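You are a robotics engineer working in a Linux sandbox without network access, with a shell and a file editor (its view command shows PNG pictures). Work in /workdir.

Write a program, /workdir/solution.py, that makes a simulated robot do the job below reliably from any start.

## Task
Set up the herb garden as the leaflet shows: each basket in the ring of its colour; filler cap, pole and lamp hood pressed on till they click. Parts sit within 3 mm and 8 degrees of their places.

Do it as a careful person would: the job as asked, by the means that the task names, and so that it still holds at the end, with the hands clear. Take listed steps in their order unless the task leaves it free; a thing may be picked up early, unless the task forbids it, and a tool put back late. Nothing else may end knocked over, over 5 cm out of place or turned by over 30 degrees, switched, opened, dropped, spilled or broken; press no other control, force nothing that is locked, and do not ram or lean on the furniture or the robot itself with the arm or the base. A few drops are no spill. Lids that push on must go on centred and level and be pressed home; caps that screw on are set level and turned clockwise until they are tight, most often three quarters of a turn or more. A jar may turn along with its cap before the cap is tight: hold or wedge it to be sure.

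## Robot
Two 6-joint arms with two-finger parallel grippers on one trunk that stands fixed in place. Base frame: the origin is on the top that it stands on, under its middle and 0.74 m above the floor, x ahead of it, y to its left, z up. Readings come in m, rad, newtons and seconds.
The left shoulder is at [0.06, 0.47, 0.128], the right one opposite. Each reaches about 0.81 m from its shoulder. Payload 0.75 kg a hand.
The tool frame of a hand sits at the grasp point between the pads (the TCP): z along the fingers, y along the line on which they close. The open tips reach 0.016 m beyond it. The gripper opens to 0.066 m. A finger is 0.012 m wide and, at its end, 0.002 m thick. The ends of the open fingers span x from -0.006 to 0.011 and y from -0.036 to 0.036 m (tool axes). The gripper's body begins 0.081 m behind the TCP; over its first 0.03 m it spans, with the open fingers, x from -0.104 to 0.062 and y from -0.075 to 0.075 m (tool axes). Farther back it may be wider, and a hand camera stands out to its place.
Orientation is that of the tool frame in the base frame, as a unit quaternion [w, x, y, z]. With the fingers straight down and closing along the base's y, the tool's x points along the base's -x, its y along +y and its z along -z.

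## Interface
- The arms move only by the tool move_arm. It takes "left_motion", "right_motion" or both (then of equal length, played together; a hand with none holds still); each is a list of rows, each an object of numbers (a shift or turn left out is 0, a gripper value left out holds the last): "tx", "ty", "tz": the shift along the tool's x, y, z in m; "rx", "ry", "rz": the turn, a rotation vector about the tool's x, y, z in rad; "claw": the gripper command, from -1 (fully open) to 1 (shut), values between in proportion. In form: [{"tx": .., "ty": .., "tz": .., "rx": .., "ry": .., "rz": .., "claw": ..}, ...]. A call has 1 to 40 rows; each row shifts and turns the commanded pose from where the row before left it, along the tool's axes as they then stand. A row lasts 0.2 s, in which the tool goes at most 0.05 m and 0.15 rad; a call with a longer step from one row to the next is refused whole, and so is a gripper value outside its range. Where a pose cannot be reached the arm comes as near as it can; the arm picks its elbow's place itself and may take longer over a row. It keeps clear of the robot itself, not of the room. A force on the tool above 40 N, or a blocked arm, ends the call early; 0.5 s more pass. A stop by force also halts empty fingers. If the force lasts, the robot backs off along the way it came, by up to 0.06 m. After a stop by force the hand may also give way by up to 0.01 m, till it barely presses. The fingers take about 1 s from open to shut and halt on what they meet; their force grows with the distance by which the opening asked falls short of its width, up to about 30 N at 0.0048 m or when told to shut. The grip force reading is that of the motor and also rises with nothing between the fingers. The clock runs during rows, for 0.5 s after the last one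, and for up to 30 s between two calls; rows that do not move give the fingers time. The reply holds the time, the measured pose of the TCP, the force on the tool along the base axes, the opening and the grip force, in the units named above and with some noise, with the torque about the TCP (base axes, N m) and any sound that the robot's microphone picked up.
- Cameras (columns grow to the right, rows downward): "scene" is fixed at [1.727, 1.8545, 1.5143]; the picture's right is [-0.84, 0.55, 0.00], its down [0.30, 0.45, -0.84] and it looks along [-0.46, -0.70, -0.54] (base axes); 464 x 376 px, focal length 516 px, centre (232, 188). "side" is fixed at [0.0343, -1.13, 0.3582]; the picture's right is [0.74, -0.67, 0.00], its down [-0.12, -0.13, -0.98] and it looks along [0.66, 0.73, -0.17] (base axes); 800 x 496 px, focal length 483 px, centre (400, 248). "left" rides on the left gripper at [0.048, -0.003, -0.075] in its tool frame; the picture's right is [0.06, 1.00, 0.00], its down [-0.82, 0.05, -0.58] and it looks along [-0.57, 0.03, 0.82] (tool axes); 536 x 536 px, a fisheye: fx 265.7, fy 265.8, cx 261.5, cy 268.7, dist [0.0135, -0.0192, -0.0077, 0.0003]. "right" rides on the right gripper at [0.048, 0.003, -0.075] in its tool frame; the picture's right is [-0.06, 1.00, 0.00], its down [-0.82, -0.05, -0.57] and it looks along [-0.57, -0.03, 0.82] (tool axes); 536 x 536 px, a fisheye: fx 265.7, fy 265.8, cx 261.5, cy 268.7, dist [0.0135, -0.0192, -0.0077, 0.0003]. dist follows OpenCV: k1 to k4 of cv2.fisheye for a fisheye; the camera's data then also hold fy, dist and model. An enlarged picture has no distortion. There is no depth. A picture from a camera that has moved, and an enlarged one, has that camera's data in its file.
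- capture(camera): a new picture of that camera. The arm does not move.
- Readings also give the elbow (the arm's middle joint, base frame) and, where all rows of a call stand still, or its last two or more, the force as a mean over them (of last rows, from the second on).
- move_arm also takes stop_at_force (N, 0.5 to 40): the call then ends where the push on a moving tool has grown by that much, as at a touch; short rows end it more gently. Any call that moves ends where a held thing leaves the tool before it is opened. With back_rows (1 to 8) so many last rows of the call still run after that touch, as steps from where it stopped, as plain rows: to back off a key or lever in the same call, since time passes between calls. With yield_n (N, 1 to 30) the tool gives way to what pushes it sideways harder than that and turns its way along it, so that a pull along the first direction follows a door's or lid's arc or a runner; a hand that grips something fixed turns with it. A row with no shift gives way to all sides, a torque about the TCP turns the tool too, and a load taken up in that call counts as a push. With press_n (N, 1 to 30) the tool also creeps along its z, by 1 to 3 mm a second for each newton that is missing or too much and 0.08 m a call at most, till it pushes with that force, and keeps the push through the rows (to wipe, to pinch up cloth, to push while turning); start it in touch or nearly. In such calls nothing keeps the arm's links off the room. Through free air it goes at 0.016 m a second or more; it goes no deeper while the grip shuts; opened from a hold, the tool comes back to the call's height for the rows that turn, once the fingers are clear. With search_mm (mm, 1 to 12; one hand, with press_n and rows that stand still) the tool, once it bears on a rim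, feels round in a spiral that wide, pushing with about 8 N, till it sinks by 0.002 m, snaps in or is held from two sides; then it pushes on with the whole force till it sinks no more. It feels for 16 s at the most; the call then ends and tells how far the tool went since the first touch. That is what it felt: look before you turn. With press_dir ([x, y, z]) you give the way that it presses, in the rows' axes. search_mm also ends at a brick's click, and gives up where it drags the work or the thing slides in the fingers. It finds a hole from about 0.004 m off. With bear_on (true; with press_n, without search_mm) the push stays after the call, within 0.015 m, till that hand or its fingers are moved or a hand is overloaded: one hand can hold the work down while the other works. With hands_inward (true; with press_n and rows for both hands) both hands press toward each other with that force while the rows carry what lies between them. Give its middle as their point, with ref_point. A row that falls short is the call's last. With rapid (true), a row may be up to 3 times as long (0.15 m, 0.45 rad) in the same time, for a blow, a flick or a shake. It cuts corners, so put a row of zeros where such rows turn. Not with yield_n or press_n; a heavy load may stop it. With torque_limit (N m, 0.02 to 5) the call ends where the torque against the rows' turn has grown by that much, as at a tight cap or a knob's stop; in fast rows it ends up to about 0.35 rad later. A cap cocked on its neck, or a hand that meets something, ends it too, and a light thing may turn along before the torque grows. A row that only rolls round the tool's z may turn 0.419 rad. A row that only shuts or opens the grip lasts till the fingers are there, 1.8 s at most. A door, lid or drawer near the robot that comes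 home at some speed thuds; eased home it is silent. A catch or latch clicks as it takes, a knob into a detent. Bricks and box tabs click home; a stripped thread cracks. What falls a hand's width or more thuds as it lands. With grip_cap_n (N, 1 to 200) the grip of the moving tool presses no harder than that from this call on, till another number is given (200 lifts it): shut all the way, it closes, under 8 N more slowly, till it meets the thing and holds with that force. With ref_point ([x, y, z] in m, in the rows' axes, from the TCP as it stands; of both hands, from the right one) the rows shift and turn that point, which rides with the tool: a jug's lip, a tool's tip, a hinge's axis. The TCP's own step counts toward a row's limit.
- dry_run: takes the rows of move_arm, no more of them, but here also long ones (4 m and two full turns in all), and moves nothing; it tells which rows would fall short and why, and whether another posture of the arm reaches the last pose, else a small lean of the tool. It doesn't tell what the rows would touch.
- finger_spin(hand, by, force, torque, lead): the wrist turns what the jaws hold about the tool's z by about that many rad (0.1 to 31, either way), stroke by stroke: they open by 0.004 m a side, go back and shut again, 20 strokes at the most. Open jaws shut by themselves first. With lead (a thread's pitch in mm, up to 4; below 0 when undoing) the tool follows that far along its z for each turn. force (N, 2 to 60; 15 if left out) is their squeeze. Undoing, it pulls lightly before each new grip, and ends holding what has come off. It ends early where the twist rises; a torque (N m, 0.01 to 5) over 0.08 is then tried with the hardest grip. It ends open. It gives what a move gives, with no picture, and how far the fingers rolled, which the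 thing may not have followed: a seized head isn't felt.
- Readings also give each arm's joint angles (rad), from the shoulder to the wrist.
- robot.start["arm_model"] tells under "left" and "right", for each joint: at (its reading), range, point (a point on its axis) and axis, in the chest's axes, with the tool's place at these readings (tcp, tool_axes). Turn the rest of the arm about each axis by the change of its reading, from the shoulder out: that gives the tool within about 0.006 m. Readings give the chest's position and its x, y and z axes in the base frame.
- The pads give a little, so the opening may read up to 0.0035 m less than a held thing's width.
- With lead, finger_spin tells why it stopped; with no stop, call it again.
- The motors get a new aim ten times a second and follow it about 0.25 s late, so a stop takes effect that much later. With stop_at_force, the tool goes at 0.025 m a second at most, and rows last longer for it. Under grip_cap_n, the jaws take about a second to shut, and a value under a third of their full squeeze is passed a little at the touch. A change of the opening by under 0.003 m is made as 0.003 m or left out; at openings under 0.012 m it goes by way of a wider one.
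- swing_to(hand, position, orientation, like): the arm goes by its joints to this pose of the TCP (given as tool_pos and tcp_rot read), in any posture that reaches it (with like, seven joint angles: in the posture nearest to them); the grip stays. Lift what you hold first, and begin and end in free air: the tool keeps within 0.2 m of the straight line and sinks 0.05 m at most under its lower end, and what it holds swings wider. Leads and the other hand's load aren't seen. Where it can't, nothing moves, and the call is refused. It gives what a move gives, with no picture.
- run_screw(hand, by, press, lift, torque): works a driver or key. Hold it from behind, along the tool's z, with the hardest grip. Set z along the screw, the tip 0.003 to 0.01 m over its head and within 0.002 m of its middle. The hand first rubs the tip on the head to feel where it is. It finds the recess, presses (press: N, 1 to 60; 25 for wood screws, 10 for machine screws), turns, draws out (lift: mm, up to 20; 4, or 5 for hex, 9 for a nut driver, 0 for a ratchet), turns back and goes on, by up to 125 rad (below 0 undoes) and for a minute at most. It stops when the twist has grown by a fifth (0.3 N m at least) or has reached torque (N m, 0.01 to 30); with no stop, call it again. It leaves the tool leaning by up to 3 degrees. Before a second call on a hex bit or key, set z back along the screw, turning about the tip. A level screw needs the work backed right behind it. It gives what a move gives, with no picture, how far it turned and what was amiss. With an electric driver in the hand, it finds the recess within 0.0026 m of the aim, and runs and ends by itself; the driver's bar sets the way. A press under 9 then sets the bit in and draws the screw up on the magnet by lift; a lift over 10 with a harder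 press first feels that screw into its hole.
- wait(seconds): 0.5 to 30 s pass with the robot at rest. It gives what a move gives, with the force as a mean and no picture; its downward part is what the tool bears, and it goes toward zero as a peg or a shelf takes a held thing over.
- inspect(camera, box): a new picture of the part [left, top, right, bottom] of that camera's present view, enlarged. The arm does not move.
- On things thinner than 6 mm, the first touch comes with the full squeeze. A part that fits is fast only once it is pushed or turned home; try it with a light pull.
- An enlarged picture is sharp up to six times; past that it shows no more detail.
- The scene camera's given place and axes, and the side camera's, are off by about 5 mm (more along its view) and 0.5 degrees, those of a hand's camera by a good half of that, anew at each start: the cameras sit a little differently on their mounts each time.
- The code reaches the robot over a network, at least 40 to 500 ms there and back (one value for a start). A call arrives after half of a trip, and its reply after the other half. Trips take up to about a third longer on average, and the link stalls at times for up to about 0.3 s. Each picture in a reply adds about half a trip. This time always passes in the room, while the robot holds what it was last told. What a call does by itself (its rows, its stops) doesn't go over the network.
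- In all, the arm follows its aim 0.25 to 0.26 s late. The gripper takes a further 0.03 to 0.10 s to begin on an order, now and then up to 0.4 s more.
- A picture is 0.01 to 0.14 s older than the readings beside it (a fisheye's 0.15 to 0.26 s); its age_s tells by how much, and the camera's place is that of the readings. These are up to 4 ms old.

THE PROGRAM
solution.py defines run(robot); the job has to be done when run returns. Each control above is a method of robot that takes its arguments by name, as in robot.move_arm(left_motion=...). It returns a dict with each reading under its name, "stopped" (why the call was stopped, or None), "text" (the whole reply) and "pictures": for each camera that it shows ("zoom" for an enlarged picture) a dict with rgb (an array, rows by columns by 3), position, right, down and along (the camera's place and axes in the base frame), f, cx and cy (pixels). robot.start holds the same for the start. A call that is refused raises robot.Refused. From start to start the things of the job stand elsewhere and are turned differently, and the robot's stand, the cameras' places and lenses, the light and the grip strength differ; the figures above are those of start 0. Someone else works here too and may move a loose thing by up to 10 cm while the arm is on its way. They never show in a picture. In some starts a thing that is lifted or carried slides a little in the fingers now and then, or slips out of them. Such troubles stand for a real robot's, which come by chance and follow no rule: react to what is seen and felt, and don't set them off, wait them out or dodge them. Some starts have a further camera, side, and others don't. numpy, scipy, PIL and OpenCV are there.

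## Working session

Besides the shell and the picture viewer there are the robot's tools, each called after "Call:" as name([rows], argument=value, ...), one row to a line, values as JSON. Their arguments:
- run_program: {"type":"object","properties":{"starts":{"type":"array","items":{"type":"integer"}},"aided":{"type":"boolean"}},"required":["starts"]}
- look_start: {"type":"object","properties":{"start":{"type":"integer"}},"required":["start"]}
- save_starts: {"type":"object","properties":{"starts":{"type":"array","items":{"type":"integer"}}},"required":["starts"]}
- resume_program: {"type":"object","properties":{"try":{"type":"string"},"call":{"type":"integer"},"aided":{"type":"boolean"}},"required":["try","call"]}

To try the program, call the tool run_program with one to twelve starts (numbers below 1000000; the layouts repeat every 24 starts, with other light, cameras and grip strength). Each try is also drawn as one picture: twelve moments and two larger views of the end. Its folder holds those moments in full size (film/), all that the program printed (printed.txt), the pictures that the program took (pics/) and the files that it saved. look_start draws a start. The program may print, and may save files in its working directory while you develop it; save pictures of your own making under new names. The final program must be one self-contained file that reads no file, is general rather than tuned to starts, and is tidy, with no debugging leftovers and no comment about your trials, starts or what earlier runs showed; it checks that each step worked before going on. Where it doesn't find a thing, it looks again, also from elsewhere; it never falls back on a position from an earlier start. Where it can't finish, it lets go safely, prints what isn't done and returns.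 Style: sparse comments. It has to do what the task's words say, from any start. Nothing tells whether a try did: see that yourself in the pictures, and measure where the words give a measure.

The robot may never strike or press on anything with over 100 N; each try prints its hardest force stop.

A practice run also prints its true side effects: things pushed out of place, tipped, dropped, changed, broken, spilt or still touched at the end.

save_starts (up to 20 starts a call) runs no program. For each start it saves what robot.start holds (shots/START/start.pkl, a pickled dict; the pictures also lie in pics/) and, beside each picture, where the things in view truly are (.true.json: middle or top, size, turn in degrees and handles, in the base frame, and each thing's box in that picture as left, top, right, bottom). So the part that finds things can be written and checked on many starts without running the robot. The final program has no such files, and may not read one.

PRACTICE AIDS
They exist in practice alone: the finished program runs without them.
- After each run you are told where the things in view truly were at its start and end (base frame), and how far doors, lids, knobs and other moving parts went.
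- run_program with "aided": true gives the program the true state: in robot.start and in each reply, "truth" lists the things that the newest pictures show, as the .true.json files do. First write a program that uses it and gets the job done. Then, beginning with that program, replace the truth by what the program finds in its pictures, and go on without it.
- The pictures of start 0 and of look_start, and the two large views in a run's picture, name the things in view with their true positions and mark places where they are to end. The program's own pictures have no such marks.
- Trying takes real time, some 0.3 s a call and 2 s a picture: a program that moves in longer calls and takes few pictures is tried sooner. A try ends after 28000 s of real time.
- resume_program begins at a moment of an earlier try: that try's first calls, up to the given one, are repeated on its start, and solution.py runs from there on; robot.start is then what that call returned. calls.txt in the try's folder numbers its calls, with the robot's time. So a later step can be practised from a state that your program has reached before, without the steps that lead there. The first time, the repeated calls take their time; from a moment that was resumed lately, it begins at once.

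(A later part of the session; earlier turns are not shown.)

```bash
cd /workdir; for a in "61 filler" "64 pole" "66 pole"; do set -- $a; echo == $1; grep -v "trim\|travel\|choose" runs/022_start$1/dbg.txt | sed -n "/INJECT $2/,\$p" | grep "INJECT\|RESTAGE\|carry\|CANDIDATE\|CLOSER\|found\|SEEK" | cut -c1-100 | head -11; done; ls runs/022_start61/film | tr '\n' ' '
```

```text
== 61
1048 INJECT filler cap 0.042
1070   found 0.707 [ 0.5948  0.5315 -0.0024] 68.8 0.0443
1070   found 0.782 [0.5953 0.5323 0.0269] -141 3.12
1070   found 0.698 [0.6028 0.5436 0.0149] -127 1.54
1070   found 0.673 [0.5987 0.5241 0.0081] 107 0.903
1070   found 0.737 [0.5917 0.5299 0.    ] 36.8 0.389
1070 SEEK filler cap [0.62   0.5103 0.    ] 6
1076 CLOSER 0 1
1076 CANDIDATE True [0.6003 0.5373 0.0278 2.7526 0.7742]
1080 CLOSER 0 1
1080 CANDIDATE True [ 0.5953  0.5323  0.0269  3.1222 -2.4695]
== 64
 942 INJECT pole 0.035
 960   found 0.807 [0.5205 0.5481 0.0374] 92.6 1.72
 960 SEEK pole [0.5101 0.5502 0.    ] 2
 972 CLOSER 0.874 3
 972 CANDIDATE False [0.5187 0.5492 0.036  1.709  1.601 ]
 972 RESTAGE pole -1.05 24 0
    self.carry_out(step, "left", "left")
  File "solution.py", line 1737, in carry_out
== 66
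1042 INJECT pole 0.0396
1060   found 0.754 [0.5936 0.2967 0.0779] 0.971 1.5
1060   found 0.674 [0.581  0.2856 0.096 ] -87.7 1.65
1060   found 0.67 [0.5909 0.325  0.0854] -98.6 1.51
1060 SEEK pole [0.526 0.516 0.   ] 4
1072 CLOSER 0.529 3
1072 CANDIDATE True [0.5967 0.2953 0.0799 1.4866 0.0288]
1084 CLOSER 0 3
1084 CANDIDATE True [ 0.581   0.2856  0.096   1.6455 -1.531 ]
1096 CLOSER 0 3
1096 CANDIDATE True [ 0.5909  0.325   0.0854  1.5105 -1.7204]
00_0s.png 01_51s.png 02_129s.png 03_205s.png 04_317s.png 05_489s.png 06_790s.png 07_974s.png 08_1204s.png 09_1483s.png 10_1837s.png 11_2201s.png 
```

```bash
cd /workdir && wc -l src/*.py && ls
```

```text
[ctx4] pole model: tenon dark + creases (yaw ambiguity 65deg); LOOKOUTS regrouped (t_stock.py offline order no longer matches: left has 4 views).
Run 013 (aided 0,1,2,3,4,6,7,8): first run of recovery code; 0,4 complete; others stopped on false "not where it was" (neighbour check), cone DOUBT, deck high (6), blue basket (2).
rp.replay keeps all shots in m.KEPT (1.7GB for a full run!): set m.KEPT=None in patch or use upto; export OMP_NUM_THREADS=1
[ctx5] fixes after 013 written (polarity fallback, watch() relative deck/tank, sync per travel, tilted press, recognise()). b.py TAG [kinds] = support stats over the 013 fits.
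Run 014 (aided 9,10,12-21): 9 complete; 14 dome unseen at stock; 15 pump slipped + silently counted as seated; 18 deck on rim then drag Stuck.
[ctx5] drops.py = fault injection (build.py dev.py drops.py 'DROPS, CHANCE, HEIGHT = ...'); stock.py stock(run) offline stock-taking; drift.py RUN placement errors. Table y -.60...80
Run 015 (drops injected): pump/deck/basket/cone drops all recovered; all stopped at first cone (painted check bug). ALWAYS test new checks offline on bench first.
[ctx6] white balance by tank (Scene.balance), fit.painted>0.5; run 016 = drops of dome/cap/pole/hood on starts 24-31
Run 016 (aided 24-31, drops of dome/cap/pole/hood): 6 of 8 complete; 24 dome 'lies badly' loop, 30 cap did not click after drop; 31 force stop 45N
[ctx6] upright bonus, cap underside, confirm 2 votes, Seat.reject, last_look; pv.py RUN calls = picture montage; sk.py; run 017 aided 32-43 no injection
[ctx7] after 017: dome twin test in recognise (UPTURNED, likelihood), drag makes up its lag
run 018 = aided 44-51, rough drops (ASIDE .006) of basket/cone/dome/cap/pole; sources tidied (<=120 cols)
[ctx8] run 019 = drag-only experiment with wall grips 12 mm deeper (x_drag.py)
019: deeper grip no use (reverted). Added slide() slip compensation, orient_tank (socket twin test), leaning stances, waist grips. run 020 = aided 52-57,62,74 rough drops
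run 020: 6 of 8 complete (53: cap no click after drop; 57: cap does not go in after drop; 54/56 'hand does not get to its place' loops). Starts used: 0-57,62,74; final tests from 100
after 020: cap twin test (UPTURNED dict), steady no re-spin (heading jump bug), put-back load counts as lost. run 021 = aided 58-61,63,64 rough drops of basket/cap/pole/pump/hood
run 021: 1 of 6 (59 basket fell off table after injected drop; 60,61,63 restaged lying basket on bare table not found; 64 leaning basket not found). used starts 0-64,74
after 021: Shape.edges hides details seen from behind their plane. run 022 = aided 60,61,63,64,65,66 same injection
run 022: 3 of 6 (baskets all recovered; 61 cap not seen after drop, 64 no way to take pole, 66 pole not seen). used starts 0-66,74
  142 src/p1_geom.py
  366 src/p2_vision.py
  213 src/p3_models.py
  196 src/p4_arm.py
  248 src/p5_scene.py
  307 src/p6_hands.py
  328 src/p7_job.py
 1800 total
a.py
b.py
b2.py
b3.py
b4.py
b5.py
b6.py
bench.py
build.py
cal8.py
calfit.py
capt.py
ctl.py
dev.py
drift.py
drops.py
ed.py
eng.py
expl.py
grab.py
kin.py
lib.py
m_deck.py
m_fing.py
m_parts.py
m_tank.py
mont.py
off.py
old
pics
pv.py
rp.py
runs
shape.py
shots
sk.py
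solution.py
src
start0
stock.py
sv0.pkl
sv1.pkl
t_det.py
t_small.py
t_stock.py
tru.py
truth.py
vis0.py
x_drag.py
x_survey.py
```

```bash
cd /workdir && cat src/p1_geom.py src/p2_vision.py
```

```text
"""Sets up the herb garden: pump, deck, baskets, cones, domes, filler cap, pole, hood.

The hand cameras do all the finding. Parts are located by fitting their outlines,
and the same fits calibrate both arms. Poses are 4x4 matrices, in metres.
"""
import contextlib
import copy
import itertools

import cv2
import numpy as np
from scipy.spatial.transform import Rotation

PI = np.pi
EX, EY, EZ = np.eye(3)
inv, norm = np.linalg.inv, np.linalg.norm


# ---------------------------------------------------------------- poses

def turn(axis, angle):
    angle = np.asarray(angle, float)
    i, j = (axis + 1) % 3, (axis + 2) % 3
    T = np.zeros(angle.shape + (4, 4)) + np.eye(4)
    T[..., i, i] = T[..., j, j] = np.cos(angle)
    T[..., j, i] = np.sin(angle)
    T[..., i, j] = -np.sin(angle)
    return T


def shift(*p):
    p = np.asarray(p if len(p) == 3 else p[0], float)
    T = np.zeros(p.shape[:-1] + (4, 4)) + np.eye(4)
    T[..., :3, 3] = p
    return T


def flat(x, y, z, yaw=0.0):
    return shift(x, y, z) @ turn(2, yaw)


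def twist(v):
    v = np.asarray(v, float)
    T = shift(v[..., :3])
    T[..., :3, :3] = Rotation.from_rotvec(v[..., 3:].reshape(-1, 3).copy()).as_matrix().reshape(T.shape[:-2] + (3, 3))
    return T


def untwist(T):
    w = Rotation.from_matrix(T[..., :3, :3].reshape(-1, 3, 3)).as_rotvec()
    return np.concatenate([T[..., :3, 3], w.reshape(T.shape[:-2] + (3,))], -1)


def blend(A, B, f):
    return A @ twist(f * untwist(inv(A) @ B))


def apply(T, P):
    origin = T[..., None, :3, 3] if T.ndim > 2 else T[:3, 3]
    return np.asarray(P, float) @ np.swapaxes(T[..., :3, :3], -1, -2) + origin


def unit(v):
    return v / (norm(v, axis=-1, keepdims=True) + 1e-12)


def wrap(a):
    return (a + PI) % (2 * PI) - PI


def yaw_of(T):
    return np.arctan2(T[..., 1, 0] - T[..., 0, 1], T[..., 0, 0] + T[..., 1, 1])


def lean_of(T):
    return np.arccos(np.clip(T[..., 2, 2], -1, 1))


def levelled(T, z=None):
    return flat(T[0, 3], T[1, 3], T[2, 3] if z is None else z, yaw_of(T))


def upright(T):
    return lean_of(T) < 0.1


def raised(T, dz):
    return shift(np.multiply.outer(dz, EZ)) @ T


def grid(*axes):
    return np.stack(np.meshgrid(*axes, indexing="ij"), -1).reshape(-1, len(axes))


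def pointing(heading, tilt=0.0):
    """Fingers down, their tips swung out by tilt toward the heading."""
    return turn(2, heading) @ turn(1, PI - tilt)


# ---------------------------------------------------------------- arm geometry

UPPER, FORE, HAND, CRANK = 0.3059, 0.3, 0.1998, 0.196
SIDE = {"left": -1, "right": 1}
SHOULDER = {"left": np.array([0.06, 0.47, 0.128]), "right": np.array([0.06, -0.47, 0.128])}
LOWEST = np.array([-3.0, -1.75, 0.30, -2.9, 0.15, -2.95])
HIGHEST = np.array([3.0, 1.19, 3.0, 2.9, 2.15, 2.95])


def forward(side, q):
    s = SIDE[side]
    a, b, c, d, e, f = np.moveaxis(q, -1, 0)
    return (shift(SHOULDER[side]) @ turn(2, s * a) @ turn(1, b + CRANK) @ shift(0, 0, UPPER) @ turn(1, c - CRANK)
            @ shift(0, 0, FORE) @ turn(2, s * d) @ turn(1, e) @ turn(2, s * f) @ shift(0, 0, HAND))


def wrist_of(side, T):
    return T[..., :3, 3] - HAND * T[..., :3, 2] - SHOULDER[side]


def backward(side, T):
    """Joint angles for a tool pose; out of reach, the arm is stretched toward it."""
    s = SIDE[side]
    x, y, z = np.moveaxis(wrist_of(side, T), -1, 0)
    d = np.clip(np.sqrt(x * x + y * y + z * z), 0.1, UPPER + FORE - 1e-6)
    heading, slope = np.arctan2(y, x), np.arctan2(np.hypot(x, y), z)
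    b = slope - np.arccos((UPPER ** 2 + d * d - FORE ** 2) / (2 * UPPER * d)) - CRANK
    c = slope + np.arccos((FORE ** 2 + d * d - UPPER ** 2) / (2 * FORE * d)) - b
    M = inv(turn(2, heading) @ turn(1, b + c)) @ T
    return np.stack([s * heading, b, c, s * np.arctan2(M[..., 1, 2], M[..., 0, 2]),
                     np.arccos(np.clip(M[..., 2, 2], -1, 1)), s * np.arctan2(M[..., 2, 1], -M[..., 2, 0])], -1)


def elbow_of(side, q):
    upper = turn(2, SIDE[side] * q[..., 0]) @ turn(1, q[..., 1] + CRANK)
    return SHOULDER[side] + UPPER * upper[..., :3, 2]


def levers(q):
    """Horizontal spans of the upper arm, the forearm and the hand."""
    b, c, d, e = (q[..., i] for i in (1, 2, 3, 4))
    hand = np.sin(b + c) * np.cos(e) + np.cos(b + c) * np.sin(e) * np.cos(d)
    return UPPER * np.sin(b + CRANK), FORE * np.sin(b + c), HAND * hand


# ---------------------------------------------------------------- edge fitting

ANY = ZERO = np.zeros(3)
BRIGHT = np.ones(3) / 3
WHITE = np.array([-0.3, 0.2, 0.9])


def edges(points, along, outward, tint):
    """Edge samples: place, direction, outer side and the colour weights that are higher inside."""
    return np.stack([np.broadcast_to(a, np.shape(points)) for a in (points, along, outward, tint)], 1).astype(float)


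def line(a, b, outward, tint, n, trim=0.06):
    a, b = np.array(a, float), np.array(b, float)
    return edges(a + np.linspace(trim, 1 - trim, n)[:, None] * (b - a), unit(b - a), unit(np.array(outward)), tint)


def circle(centre, radius, tint, n, out=1):
    a = 2 * PI * (np.arange(n) + 0.5) / n
    d = np.stack([np.cos(a), np.sin(a), 0 * a], 1)
    return edges(centre + radius * d, np.cross(EZ, d), out * d, tint)


def frame(centre, half_x, half_y, tint, n, out=1):
    sides = [(s * EX * half_x, EY * half_y) for s in (-1, 1)] + [(s * EY * half_y, EX * half_x) for s in (-1, 1)]
    return np.concatenate([line(centre + c - u, centre + c + u, out * unit(c), tint, n, 0.15) for c, u in sides])


def lathe(*profile, n=40):
    a = 2 * PI * np.arange(n) / n
    return np.concatenate([np.stack([r * np.cos(a), r * np.sin(a), z + 0 * a], 1) for r, z in profile])


def block(half_x, y0, y1, z0, z1, corner=0.0, bevel=0.0):
    """A box with rounded upright corners and rounded top and bottom edges."""
    arc = np.linspace(0, PI / 2, 5)
    return np.unique([(sx * (half_x - corner + (corner - bevel * (1 - np.cos(b))) * np.cos(a)),
                       y + sy * (-corner + (corner - bevel * (1 - np.cos(b))) * np.sin(a)),
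                       z - sz * bevel * (1 - np.sin(b)))
                      for sx in (-1, 1) for sy, y in ((-1, y0), (1, y1)) for sz, z in ((-1, z0), (1, z1))
                      for a in arc for b in arc], axis=0)


FACETS = np.concatenate([lathe((1, 0), n=16), unit(lathe((1, 1), (1, -1), n=8)), [EZ, -EZ]])


def hull(solid):
    """A convex solid as its extent along each facet direction."""
    return (solid @ FACETS.T).max(0)


def rim(solid, eye):
    """The corners of a convex solid's outline from the eye, and the outward normals between them."""
    d = unit(solid - eye)
    axis = unit(d.min(0) + d.max(0))
    u = unit(np.cross(axis, EX if abs(axis[0]) < 0.8 else EY))
    xy = np.stack([d @ u, d @ np.cross(axis, u)], 1) / np.maximum(d @ axis, 0.05)[:, None]
    a = solid[cv2.convexHull(xy.astype(np.float32), returnPoints=False)[:, 0]]
    n = unit(np.cross(np.roll(a, -1, 0) - a, a - eye))
    return a, n * -np.sign((n @ d.mean(0)).sum())


def outline(contours, eye, density=1.0):
    """The outer contour of convex solids, each given with its tint and number of samples."""
    rims = [rim(solid, eye) for solid, _, _ in contours]
    out = []
    for k, ((a, normal), (_, tint, n)) in enumerate(zip(rims, contours)):
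        span = norm(unit(np.roll(a, -1, 0) - eye) - unit(a - eye), axis=1)
        at, ends = np.arange(0.5, density * n) * span.sum() / (density * n + 0.5), np.cumsum(span)
        i = np.minimum(np.searchsorted(ends, at), len(a) - 1)
        along = (np.roll(a, -1, 0) - a)[i]
        points = a[i] + along * (1 - (ends[i] - at) / span[i])[:, None]
        free = np.ones(len(at), bool)
        for _, other in rims[:k] + rims[k + 1:]:
            free &= (unit(points - eye) @ other.T).max(-1) > 0.004
        out.append(edges(points, unit(along), normal[i], tint)[free])
    return out


class Shot:
    """A picture of a hand's fisheye camera. Points are given in the camera's frame."""

    def __init__(self, picture):
        self.rgb = picture["rgb"].astype(np.float32)
        axes = np.array([picture["right"], picture["down"], picture["along"]]).T
        self.read = shift(picture["position"])
        self.read[:3, :3] = Rotation.from_matrix(axes).as_matrix()
        self.dist, self.focal = picture["dist"], np.array([picture["f"], picture["fy"]])
        self.centre = np.array([picture["cx"], picture["cy"]])
        self.depth = self.border = np.pad(np.full(np.array(self.rgb.shape[:2]) - 10, 9.0), 5)
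        self.blockers = []

    def bare(self):
        shot = copy.copy(self)
        shot.depth, shot.blockers = self.border, []
        return shot

    def greyness(self):
        """The same shot, bright where it is pale and of a cool grey."""
        shot = copy.copy(self)
        colour = np.ptp(self.rgb * np.float32([1.07, 0.965, 0.98]), axis=-1)
        shot.rgb = np.dstack([0.3 * self.rgb.mean(-1) - 1.6 * colour] * 3)
        return shot

    def behind(self, solids):
        """The same shot, with what lies behind these convex solids blanked."""
        shot = copy.copy(self)
        shot.depth = self.depth.copy()
        for solid in solids:
            if unit(solid)[:, 2].min() > 0.05:
                a = rim(solid, ZERO)[0]
                ring = a[:, None] + np.arange(0, 1, 0.2)[:, None] * (np.roll(a, -1, 0) - a)[:, None]
                ring = [self.pixels(ring.reshape(-1, 3)).astype(np.int32)]
                mask = cv2.polylines(cv2.fillPoly(np.zeros(self.depth.shape, np.uint8), ring, 1), ring, True, 1, 4)
                np.minimum(shot.depth, norm(solid, axis=1).min(), out=shot.depth, where=mask > 0)
        return shot

    def pixels(self, P):
        r = np.hypot(P[..., 0], P[..., 1]) + 1e-12
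        t = np.arctan2(r, P[..., 2])
        bend = np.polyval(np.r_[self.dist[::-1], 1], np.minimum(t * t, 1.5))
        return self.centre + self.focal * P[..., :2] * (t * bend / r)[..., None]

    def sample(self, uv):
        at = (uv.reshape(-1, uv.shape[-2], 2) - 0.5).astype(np.float32)
        parts = [cv2.remap(self.rgb, at[i:i + 30000], None, cv2.INTER_LINEAR) for i in range(0, len(at), 30000)]
        return np.concatenate(parts).reshape(uv.shape[:-1] + (3,))

    def shows(self, P, uv=None):
        uv = self.pixels(P) if uv is None else uv
        u, v = np.moveaxis(np.clip(uv, 0, np.array(self.depth.shape[::-1]) - 1), -1, 0)
        distance = norm(P, axis=-1)
        return (distance < self.depth[v.astype(int), u.astype(int)]) & (P[..., 2] > 0.49 * distance)

    def unblocked(self, P):
        free = self.shows(P)
        end = 1 - 0.004 / norm(P, axis=1)
        for M, extent in self.blockers:
            a, b = FACETS @ M[:3, 3] - extent - 0.001, apply(M, P) @ FACETS.T - extent - 0.001
            t = a / (a - b + 1e-12)
            enter = np.where(a > 0, np.where(b > 0, 2, t), 0).max(1)
            leave = np.where((a <= 0) & (b > 0), t, 1).min(1)
            free &= enter >= np.minimum(leave, end)
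        return free

    def normals(self, T, e):
        P = apply(T, e[:, 0])
        uv = self.pixels(P)
        along = unit(self.pixels(apply(T, e[:, 0] + 1e-4 * e[:, 1])) - uv)
        normal = along[..., ::-1] * [1, -1]
        outward = self.pixels(apply(T, e[:, 0] + 1e-4 * e[:, 2])) - uv
        return uv, along, normal * np.where((normal * outward).sum(-1, keepdims=True) < 0, -1, 1)

    def measure(self, T, e, span, faint=4.0):
        """For each edge sample the strongest edge within span pixels across it."""
        uv, along, normal = self.normals(T, e)
        k = np.arange(-span - 2, span + 2.1, 0.5)
        at = uv[:, None] + k[:, None] * normal[:, None]
        s = sum(self.sample(at + a * along[:, None]) for a in (-1.5, -0.5, 0.5, 1.5)) / 4
        step = (s[:, :-4] + s[:, 1:-3] - s[:, 3:-1] - s[:, 4:]) / 2
        g = np.maximum(contrast(step, e[:, None, 3]), 0.45 * contrast(step, ANY))
        k = k[3:-3]
        peak = (g[:, 1:-1] >= g[:, :-2]) & (g[:, 1:-1] > g[:, 2:]) & (g[:, 1:-1] > faint)
        i = np.argmax(np.sqrt(np.abs(g[:, 1:-1])) * peak * np.exp(-0.6 * (k / span) ** 2), 1)
        rows = np.arange(len(e))
        a, b, c = g[rows, i], g[rows, i + 1], g[rows, i + 2]
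        off = k[i] + 0.25 * np.clip((a - c) / np.minimum(a - 2 * b + c, -1e-6), -1, 1)
        return uv + off[:, None] * normal, normal, peak[rows, i]


def contrast(step, tint):
    return np.where(tint.any(-1), (step * tint).sum(-1), norm(step, axis=-1) / 1.7)


class Fit:
    """Fits a model's edges to a shot, from a guess with the given covariance, in the model's frame."""

    def __init__(self, shot, model, guess, cov, spans=(5, 3, 2), start=None):
        self.T = guess if start is None else start
        self.support = self.share = 0.0
        self.cov, firm, self.colours = cov, inv(cov), np.zeros((1, 3))
        nudges = twist(np.vstack([np.zeros(6), 1e-5 * np.eye(6)]))
        for span in spans:
            e = model(inv(self.T)[:3, 3])
            whole, e = len(e), e[shot.unblocked(apply(self.T, e[:, 0]))]
            if len(e) < 8:
                self.support = self.share = 0.0
                return
            found, normal, ok = shot.measure(self.T, e, span)
            for _ in range(4):
                r = ((shot.pixels(apply(self.T @ nudges, e[:, 0])) - found) * normal).sum(-1)
                r, J = r[0], (r[1:] - r[0]).T / 1e-5
                w = ok / (1 + (r / (0.3 * span)) ** 2) ** 2 / (0.5 * span) ** 2
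                self.H, self.g = J.T @ (J * w[:, None]), J.T @ (w * r)
                step = -np.linalg.solve(self.H + firm, self.g - firm @ untwist(inv(self.T) @ guess))
                self.T, self.g = self.T @ twist(step), self.g + self.H @ step
            self.share = len(e) / whole
            slack = np.maximum(1.0, 0.0005 * shot.focal[0] / norm(apply(self.T, e[:, 0]), axis=1))
            self.support = np.mean(ok & (np.abs(r + J @ step) < slack))
            self.cov = inv(self.H + firm)
            self.colours = shot.sample(shot.pixels(apply(self.T, e[None, :, 0] - 0.003 * e[:, 2])))[0]


def scan(shot, model, poses, gap):
    """How well the model's edges show at each of many nearby poses."""
    e = model(inv(poses[len(poses) // 2])[:3, 3])
    inner, outer = (apply(poses, e[:, 0] + s * gap * unit(e[:, 2])) for s in (-1, 1))
    uv = shot.pixels(inner)
    g = contrast(shot.sample(uv) - shot.sample(shot.pixels(outer)), e[:, 3])
    seen = shot.shows(inner, uv)
    return (np.maximum(np.tanh(g / 25), -0.5) * seen).sum(1) / (0.6 * seen.sum(1) + 0.4 * len(e))


DRAWS = 1.3 * np.random.default_rng(0).standard_normal((600, 6)) * (np.arange(600) != 300)[:, None]


def settle(shot, shape, guess, cov):
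    """Fits a shape whose pose may be off the guess by the given covariance."""
    draws = DRAWS @ np.linalg.cholesky(cov).T
    points = shape.rough(inv(guess)[:3, 3])[::4, 0]
    doubt = np.sqrt(apply(twist(draws[:40]), points).var(0).sum(-1).mean() / 3)
    scale = shot.focal[0] / norm(apply(guess, points), axis=1).mean()
    plain = Fit(shot, shape.edges, guess, cov, (5, 4, 3, 2))
    if plain.support > 0.88:
        return plain
    T, coarse = guess, shot.greyness() if shape.milky else shot
    for part in (1, 0.3):
        if part * doubt * scale > 1.5:
            score = scan(coarse, shape.rough, T @ twist(part * draws), np.clip(0.7 * part * doubt, 0.0015, 0.008))
            T = T @ twist(part * np.average(draws, 0, np.exp(60 * (score - score.max()))))
    wide = Fit(shot, shape.edges, guess, cov, [s for s in (14, 10, 7, 5, 4, 3, 2) if s <= max(5, doubt * scale)], T)
    return wide if wide.support > plain.support + 0.02 else plain


def search(shot, camera, shape, centre, half, stance):
    """Likely poses of a shape that rests in this stance within a rectangle, best first."""
    coarse = shot.greyness() if shape.milky else shot
    standing = abs(stance[2, 2]) > 0.99
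    size = shape.size if standing else max(shape.size, shape.height / 2)
    turns = shape.turns if standing else 1
    step = np.clip(size / 6, 0.003, 0.008) if standing else 0.004
    yaws = np.arange(0, 2 * PI / turns, min(0.4, 2 * step / size)) if turns else [0]
    cells = grid(*[step * np.arange(-5, 6)] * 2, [0])
    found = []
    for tile in grid(*[11 * step * (np.arange(n) - (n - 1) / 2) for n in np.ceil(2 * np.array(half) / (11 * step))]):
        at = cells + np.r_[centre[:2] + tile, 0]
        P = apply(inv(camera), at + apply(stance, shape.core))
        if not (shot.shows(P) & shape.coloured(shot.sample(shot.pixels(P)[None])[0])).any():
            continue
        for yaw in yaws:
            poses = shift(at) @ turn(2, yaw if turns else np.arctan2(*(at - camera[:3, 3])[:, 1::-1].T)) @ stance
            score = scan(coarse, shape.rough, inv(camera) @ poses, 0.8 * step)
            found.append((score.max(), poses[score.argmax()]))
    best = []
    for score, T in sorted(found, key=lambda f: -f[0]):
        if score > 0.3 and len(best) < 14 and all(shape.apart(T, other) > 3 * step for other in best):
            best.append(T)
    return best


def spread(*sigmas):
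    return np.diag(np.square(sigmas))


def carried(cov, T):
    """A pose covariance of frame A, seen in frame B = A @ T."""
    R, p = T[:3, :3], T[:3, 3]
    M = np.block([[R.T, R.T @ np.cross(np.eye(3), p).T], [np.zeros((3, 3)), R.T]])
    return M @ cov @ M.T


# ---------------------------------------------------------------- calibration

SHOT_NOISE = spread(*[0.0003] * 3, *[0.0015] * 3)


class Survey:
    """Finds each arm's joint offsets, bending and camera mount from sightings of things at rest."""

    PER_ARM = ([0.035, 0.02, 0.02, 0.07, 0.05, 0.05]  # joint offsets
               + [0.0025] * 3 + [0.007] * 3  # camera mount
               + [0.015] * 3  # bending
               + [0.0015] * 3 + [0.003] * 2)  # footing

    def __init__(self, mounts):
        self.mounts = mounts
        self.sigma = np.array(self.PER_ARM * 2)
        self.x = np.zeros(len(self.sigma))
        self.cov = np.diag(self.sigma ** 2)
        self.marks, self.sightings = [], []

    def own(self, side, x=None):
        n = len(self.PER_ARM)
        start = n * (side == "right")
        return (self.x if x is None else x)[..., start:start + n]

    def offsets(self, side, q, x=None):
        a = self.own(side, x)
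        upper, fore, hand = levers(q)
        load = np.stack([0 * fore, upper + fore - 0.45, fore - 0.28, 0 * fore, hand, 0 * fore], -1)
        return a[..., :6] + a[..., [12, 12, 13, 13, 14, 14]] * load

    def footing(self, side, x=None):
        a = self.own(side, x)
        tilt = turn(0, a[..., 18]) @ turn(1, a[..., 19])
        return shift(SHOULDER[side] + a[..., 15:18]) @ tilt @ shift(-SHOULDER[side])

    def tool(self, side, q, x=None):
        return self.footing(side, x) @ forward(side, q + self.offsets(side, q, x))

    def mount(self, side, x=None):
        return self.mounts[side] @ twist(self.own(side, x)[..., 6:12])

    def camera(self, shot):
        return self.tool(shot.side, shot.q) @ self.mount(shot.side)

    def joints(self, side, T):
        q = backward(side, inv(self.footing(side)) @ T)
        return q - self.offsets(side, q - self.offsets(side, q))

    def add_mark(self, T, reach=0.05, yaw=0.3):
        self.marks.append((len(self.x), T))
        self.sigma = np.r_[self.sigma, reach, reach, yaw]
        self.x = np.r_[self.x, 0, 0, 0]
        self.cov = np.pad(self.cov, (0, 3))
        self.cov[-3:, -3:] = spread(reach, reach, yaw)
        return len(self.marks) - 1

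    def mark(self, mark, x=None):
        i, T = self.marks[mark]
        a = (self.x if x is None else x)[..., i:i + 3]
        return T @ shift(a * [1, 1, 0]) @ turn(2, a[..., 2])

    def view(self, side, q, mark, x):
        """A mark's pose in the camera's frame; mark None is the tool itself."""
        seen = np.eye(4) if mark is None else inv(self.tool(side, q, x)) @ self.mark(mark, x)
        return inv(self.mount(side, x)) @ seen

    def linear(self, side, q, mark, T=None):
        used = self.own(side, np.arange(len(self.x)))
        if mark is not None:
            used = np.r_[used, self.marks[mark][0] + np.arange(3)]
        x = np.tile(self.x, (len(used) + 1, 1))
        x[1 + np.arange(len(used)), used] += 1e-6
        views = self.view(side, q, mark, x)
        r = untwist(inv(views[0] if T is None else T) @ views)
        return views[0], r[0], (r[1:] - r[0]).T / 1e-6, used

    def expect(self, shot, mark):
        T, _, J, used = self.linear(shot.side, shot.q, mark)
        return T, J @ self.cov[np.ix_(used, used)] @ J.T + carried(SHOT_NOISE, T)

    def add(self, shot, mark, fit):
        noise = carried(SHOT_NOISE, fit.T) * (0.05 if mark is None else 1)
        soften = inv(np.eye(6) + fit.H @ noise)
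        self.sightings.append((shot.side, shot.q, mark, fit.T, soften @ fit.H, soften @ fit.g))
        for _ in range(3 if len(self.sightings) < 16 else 1):
            H, g = np.diag(self.sigma ** -2), self.x / self.sigma ** 2
            for side, q, seen, T, firm, pull in self.sightings:
                _, r, J, used = self.linear(side, q, seen, T)
                H[np.ix_(used, used)] += J.T @ firm @ J
                g[used] += J.T @ (firm @ r + pull)
            self.cov = inv(H)
            self.x = self.x - self.cov @ g
```

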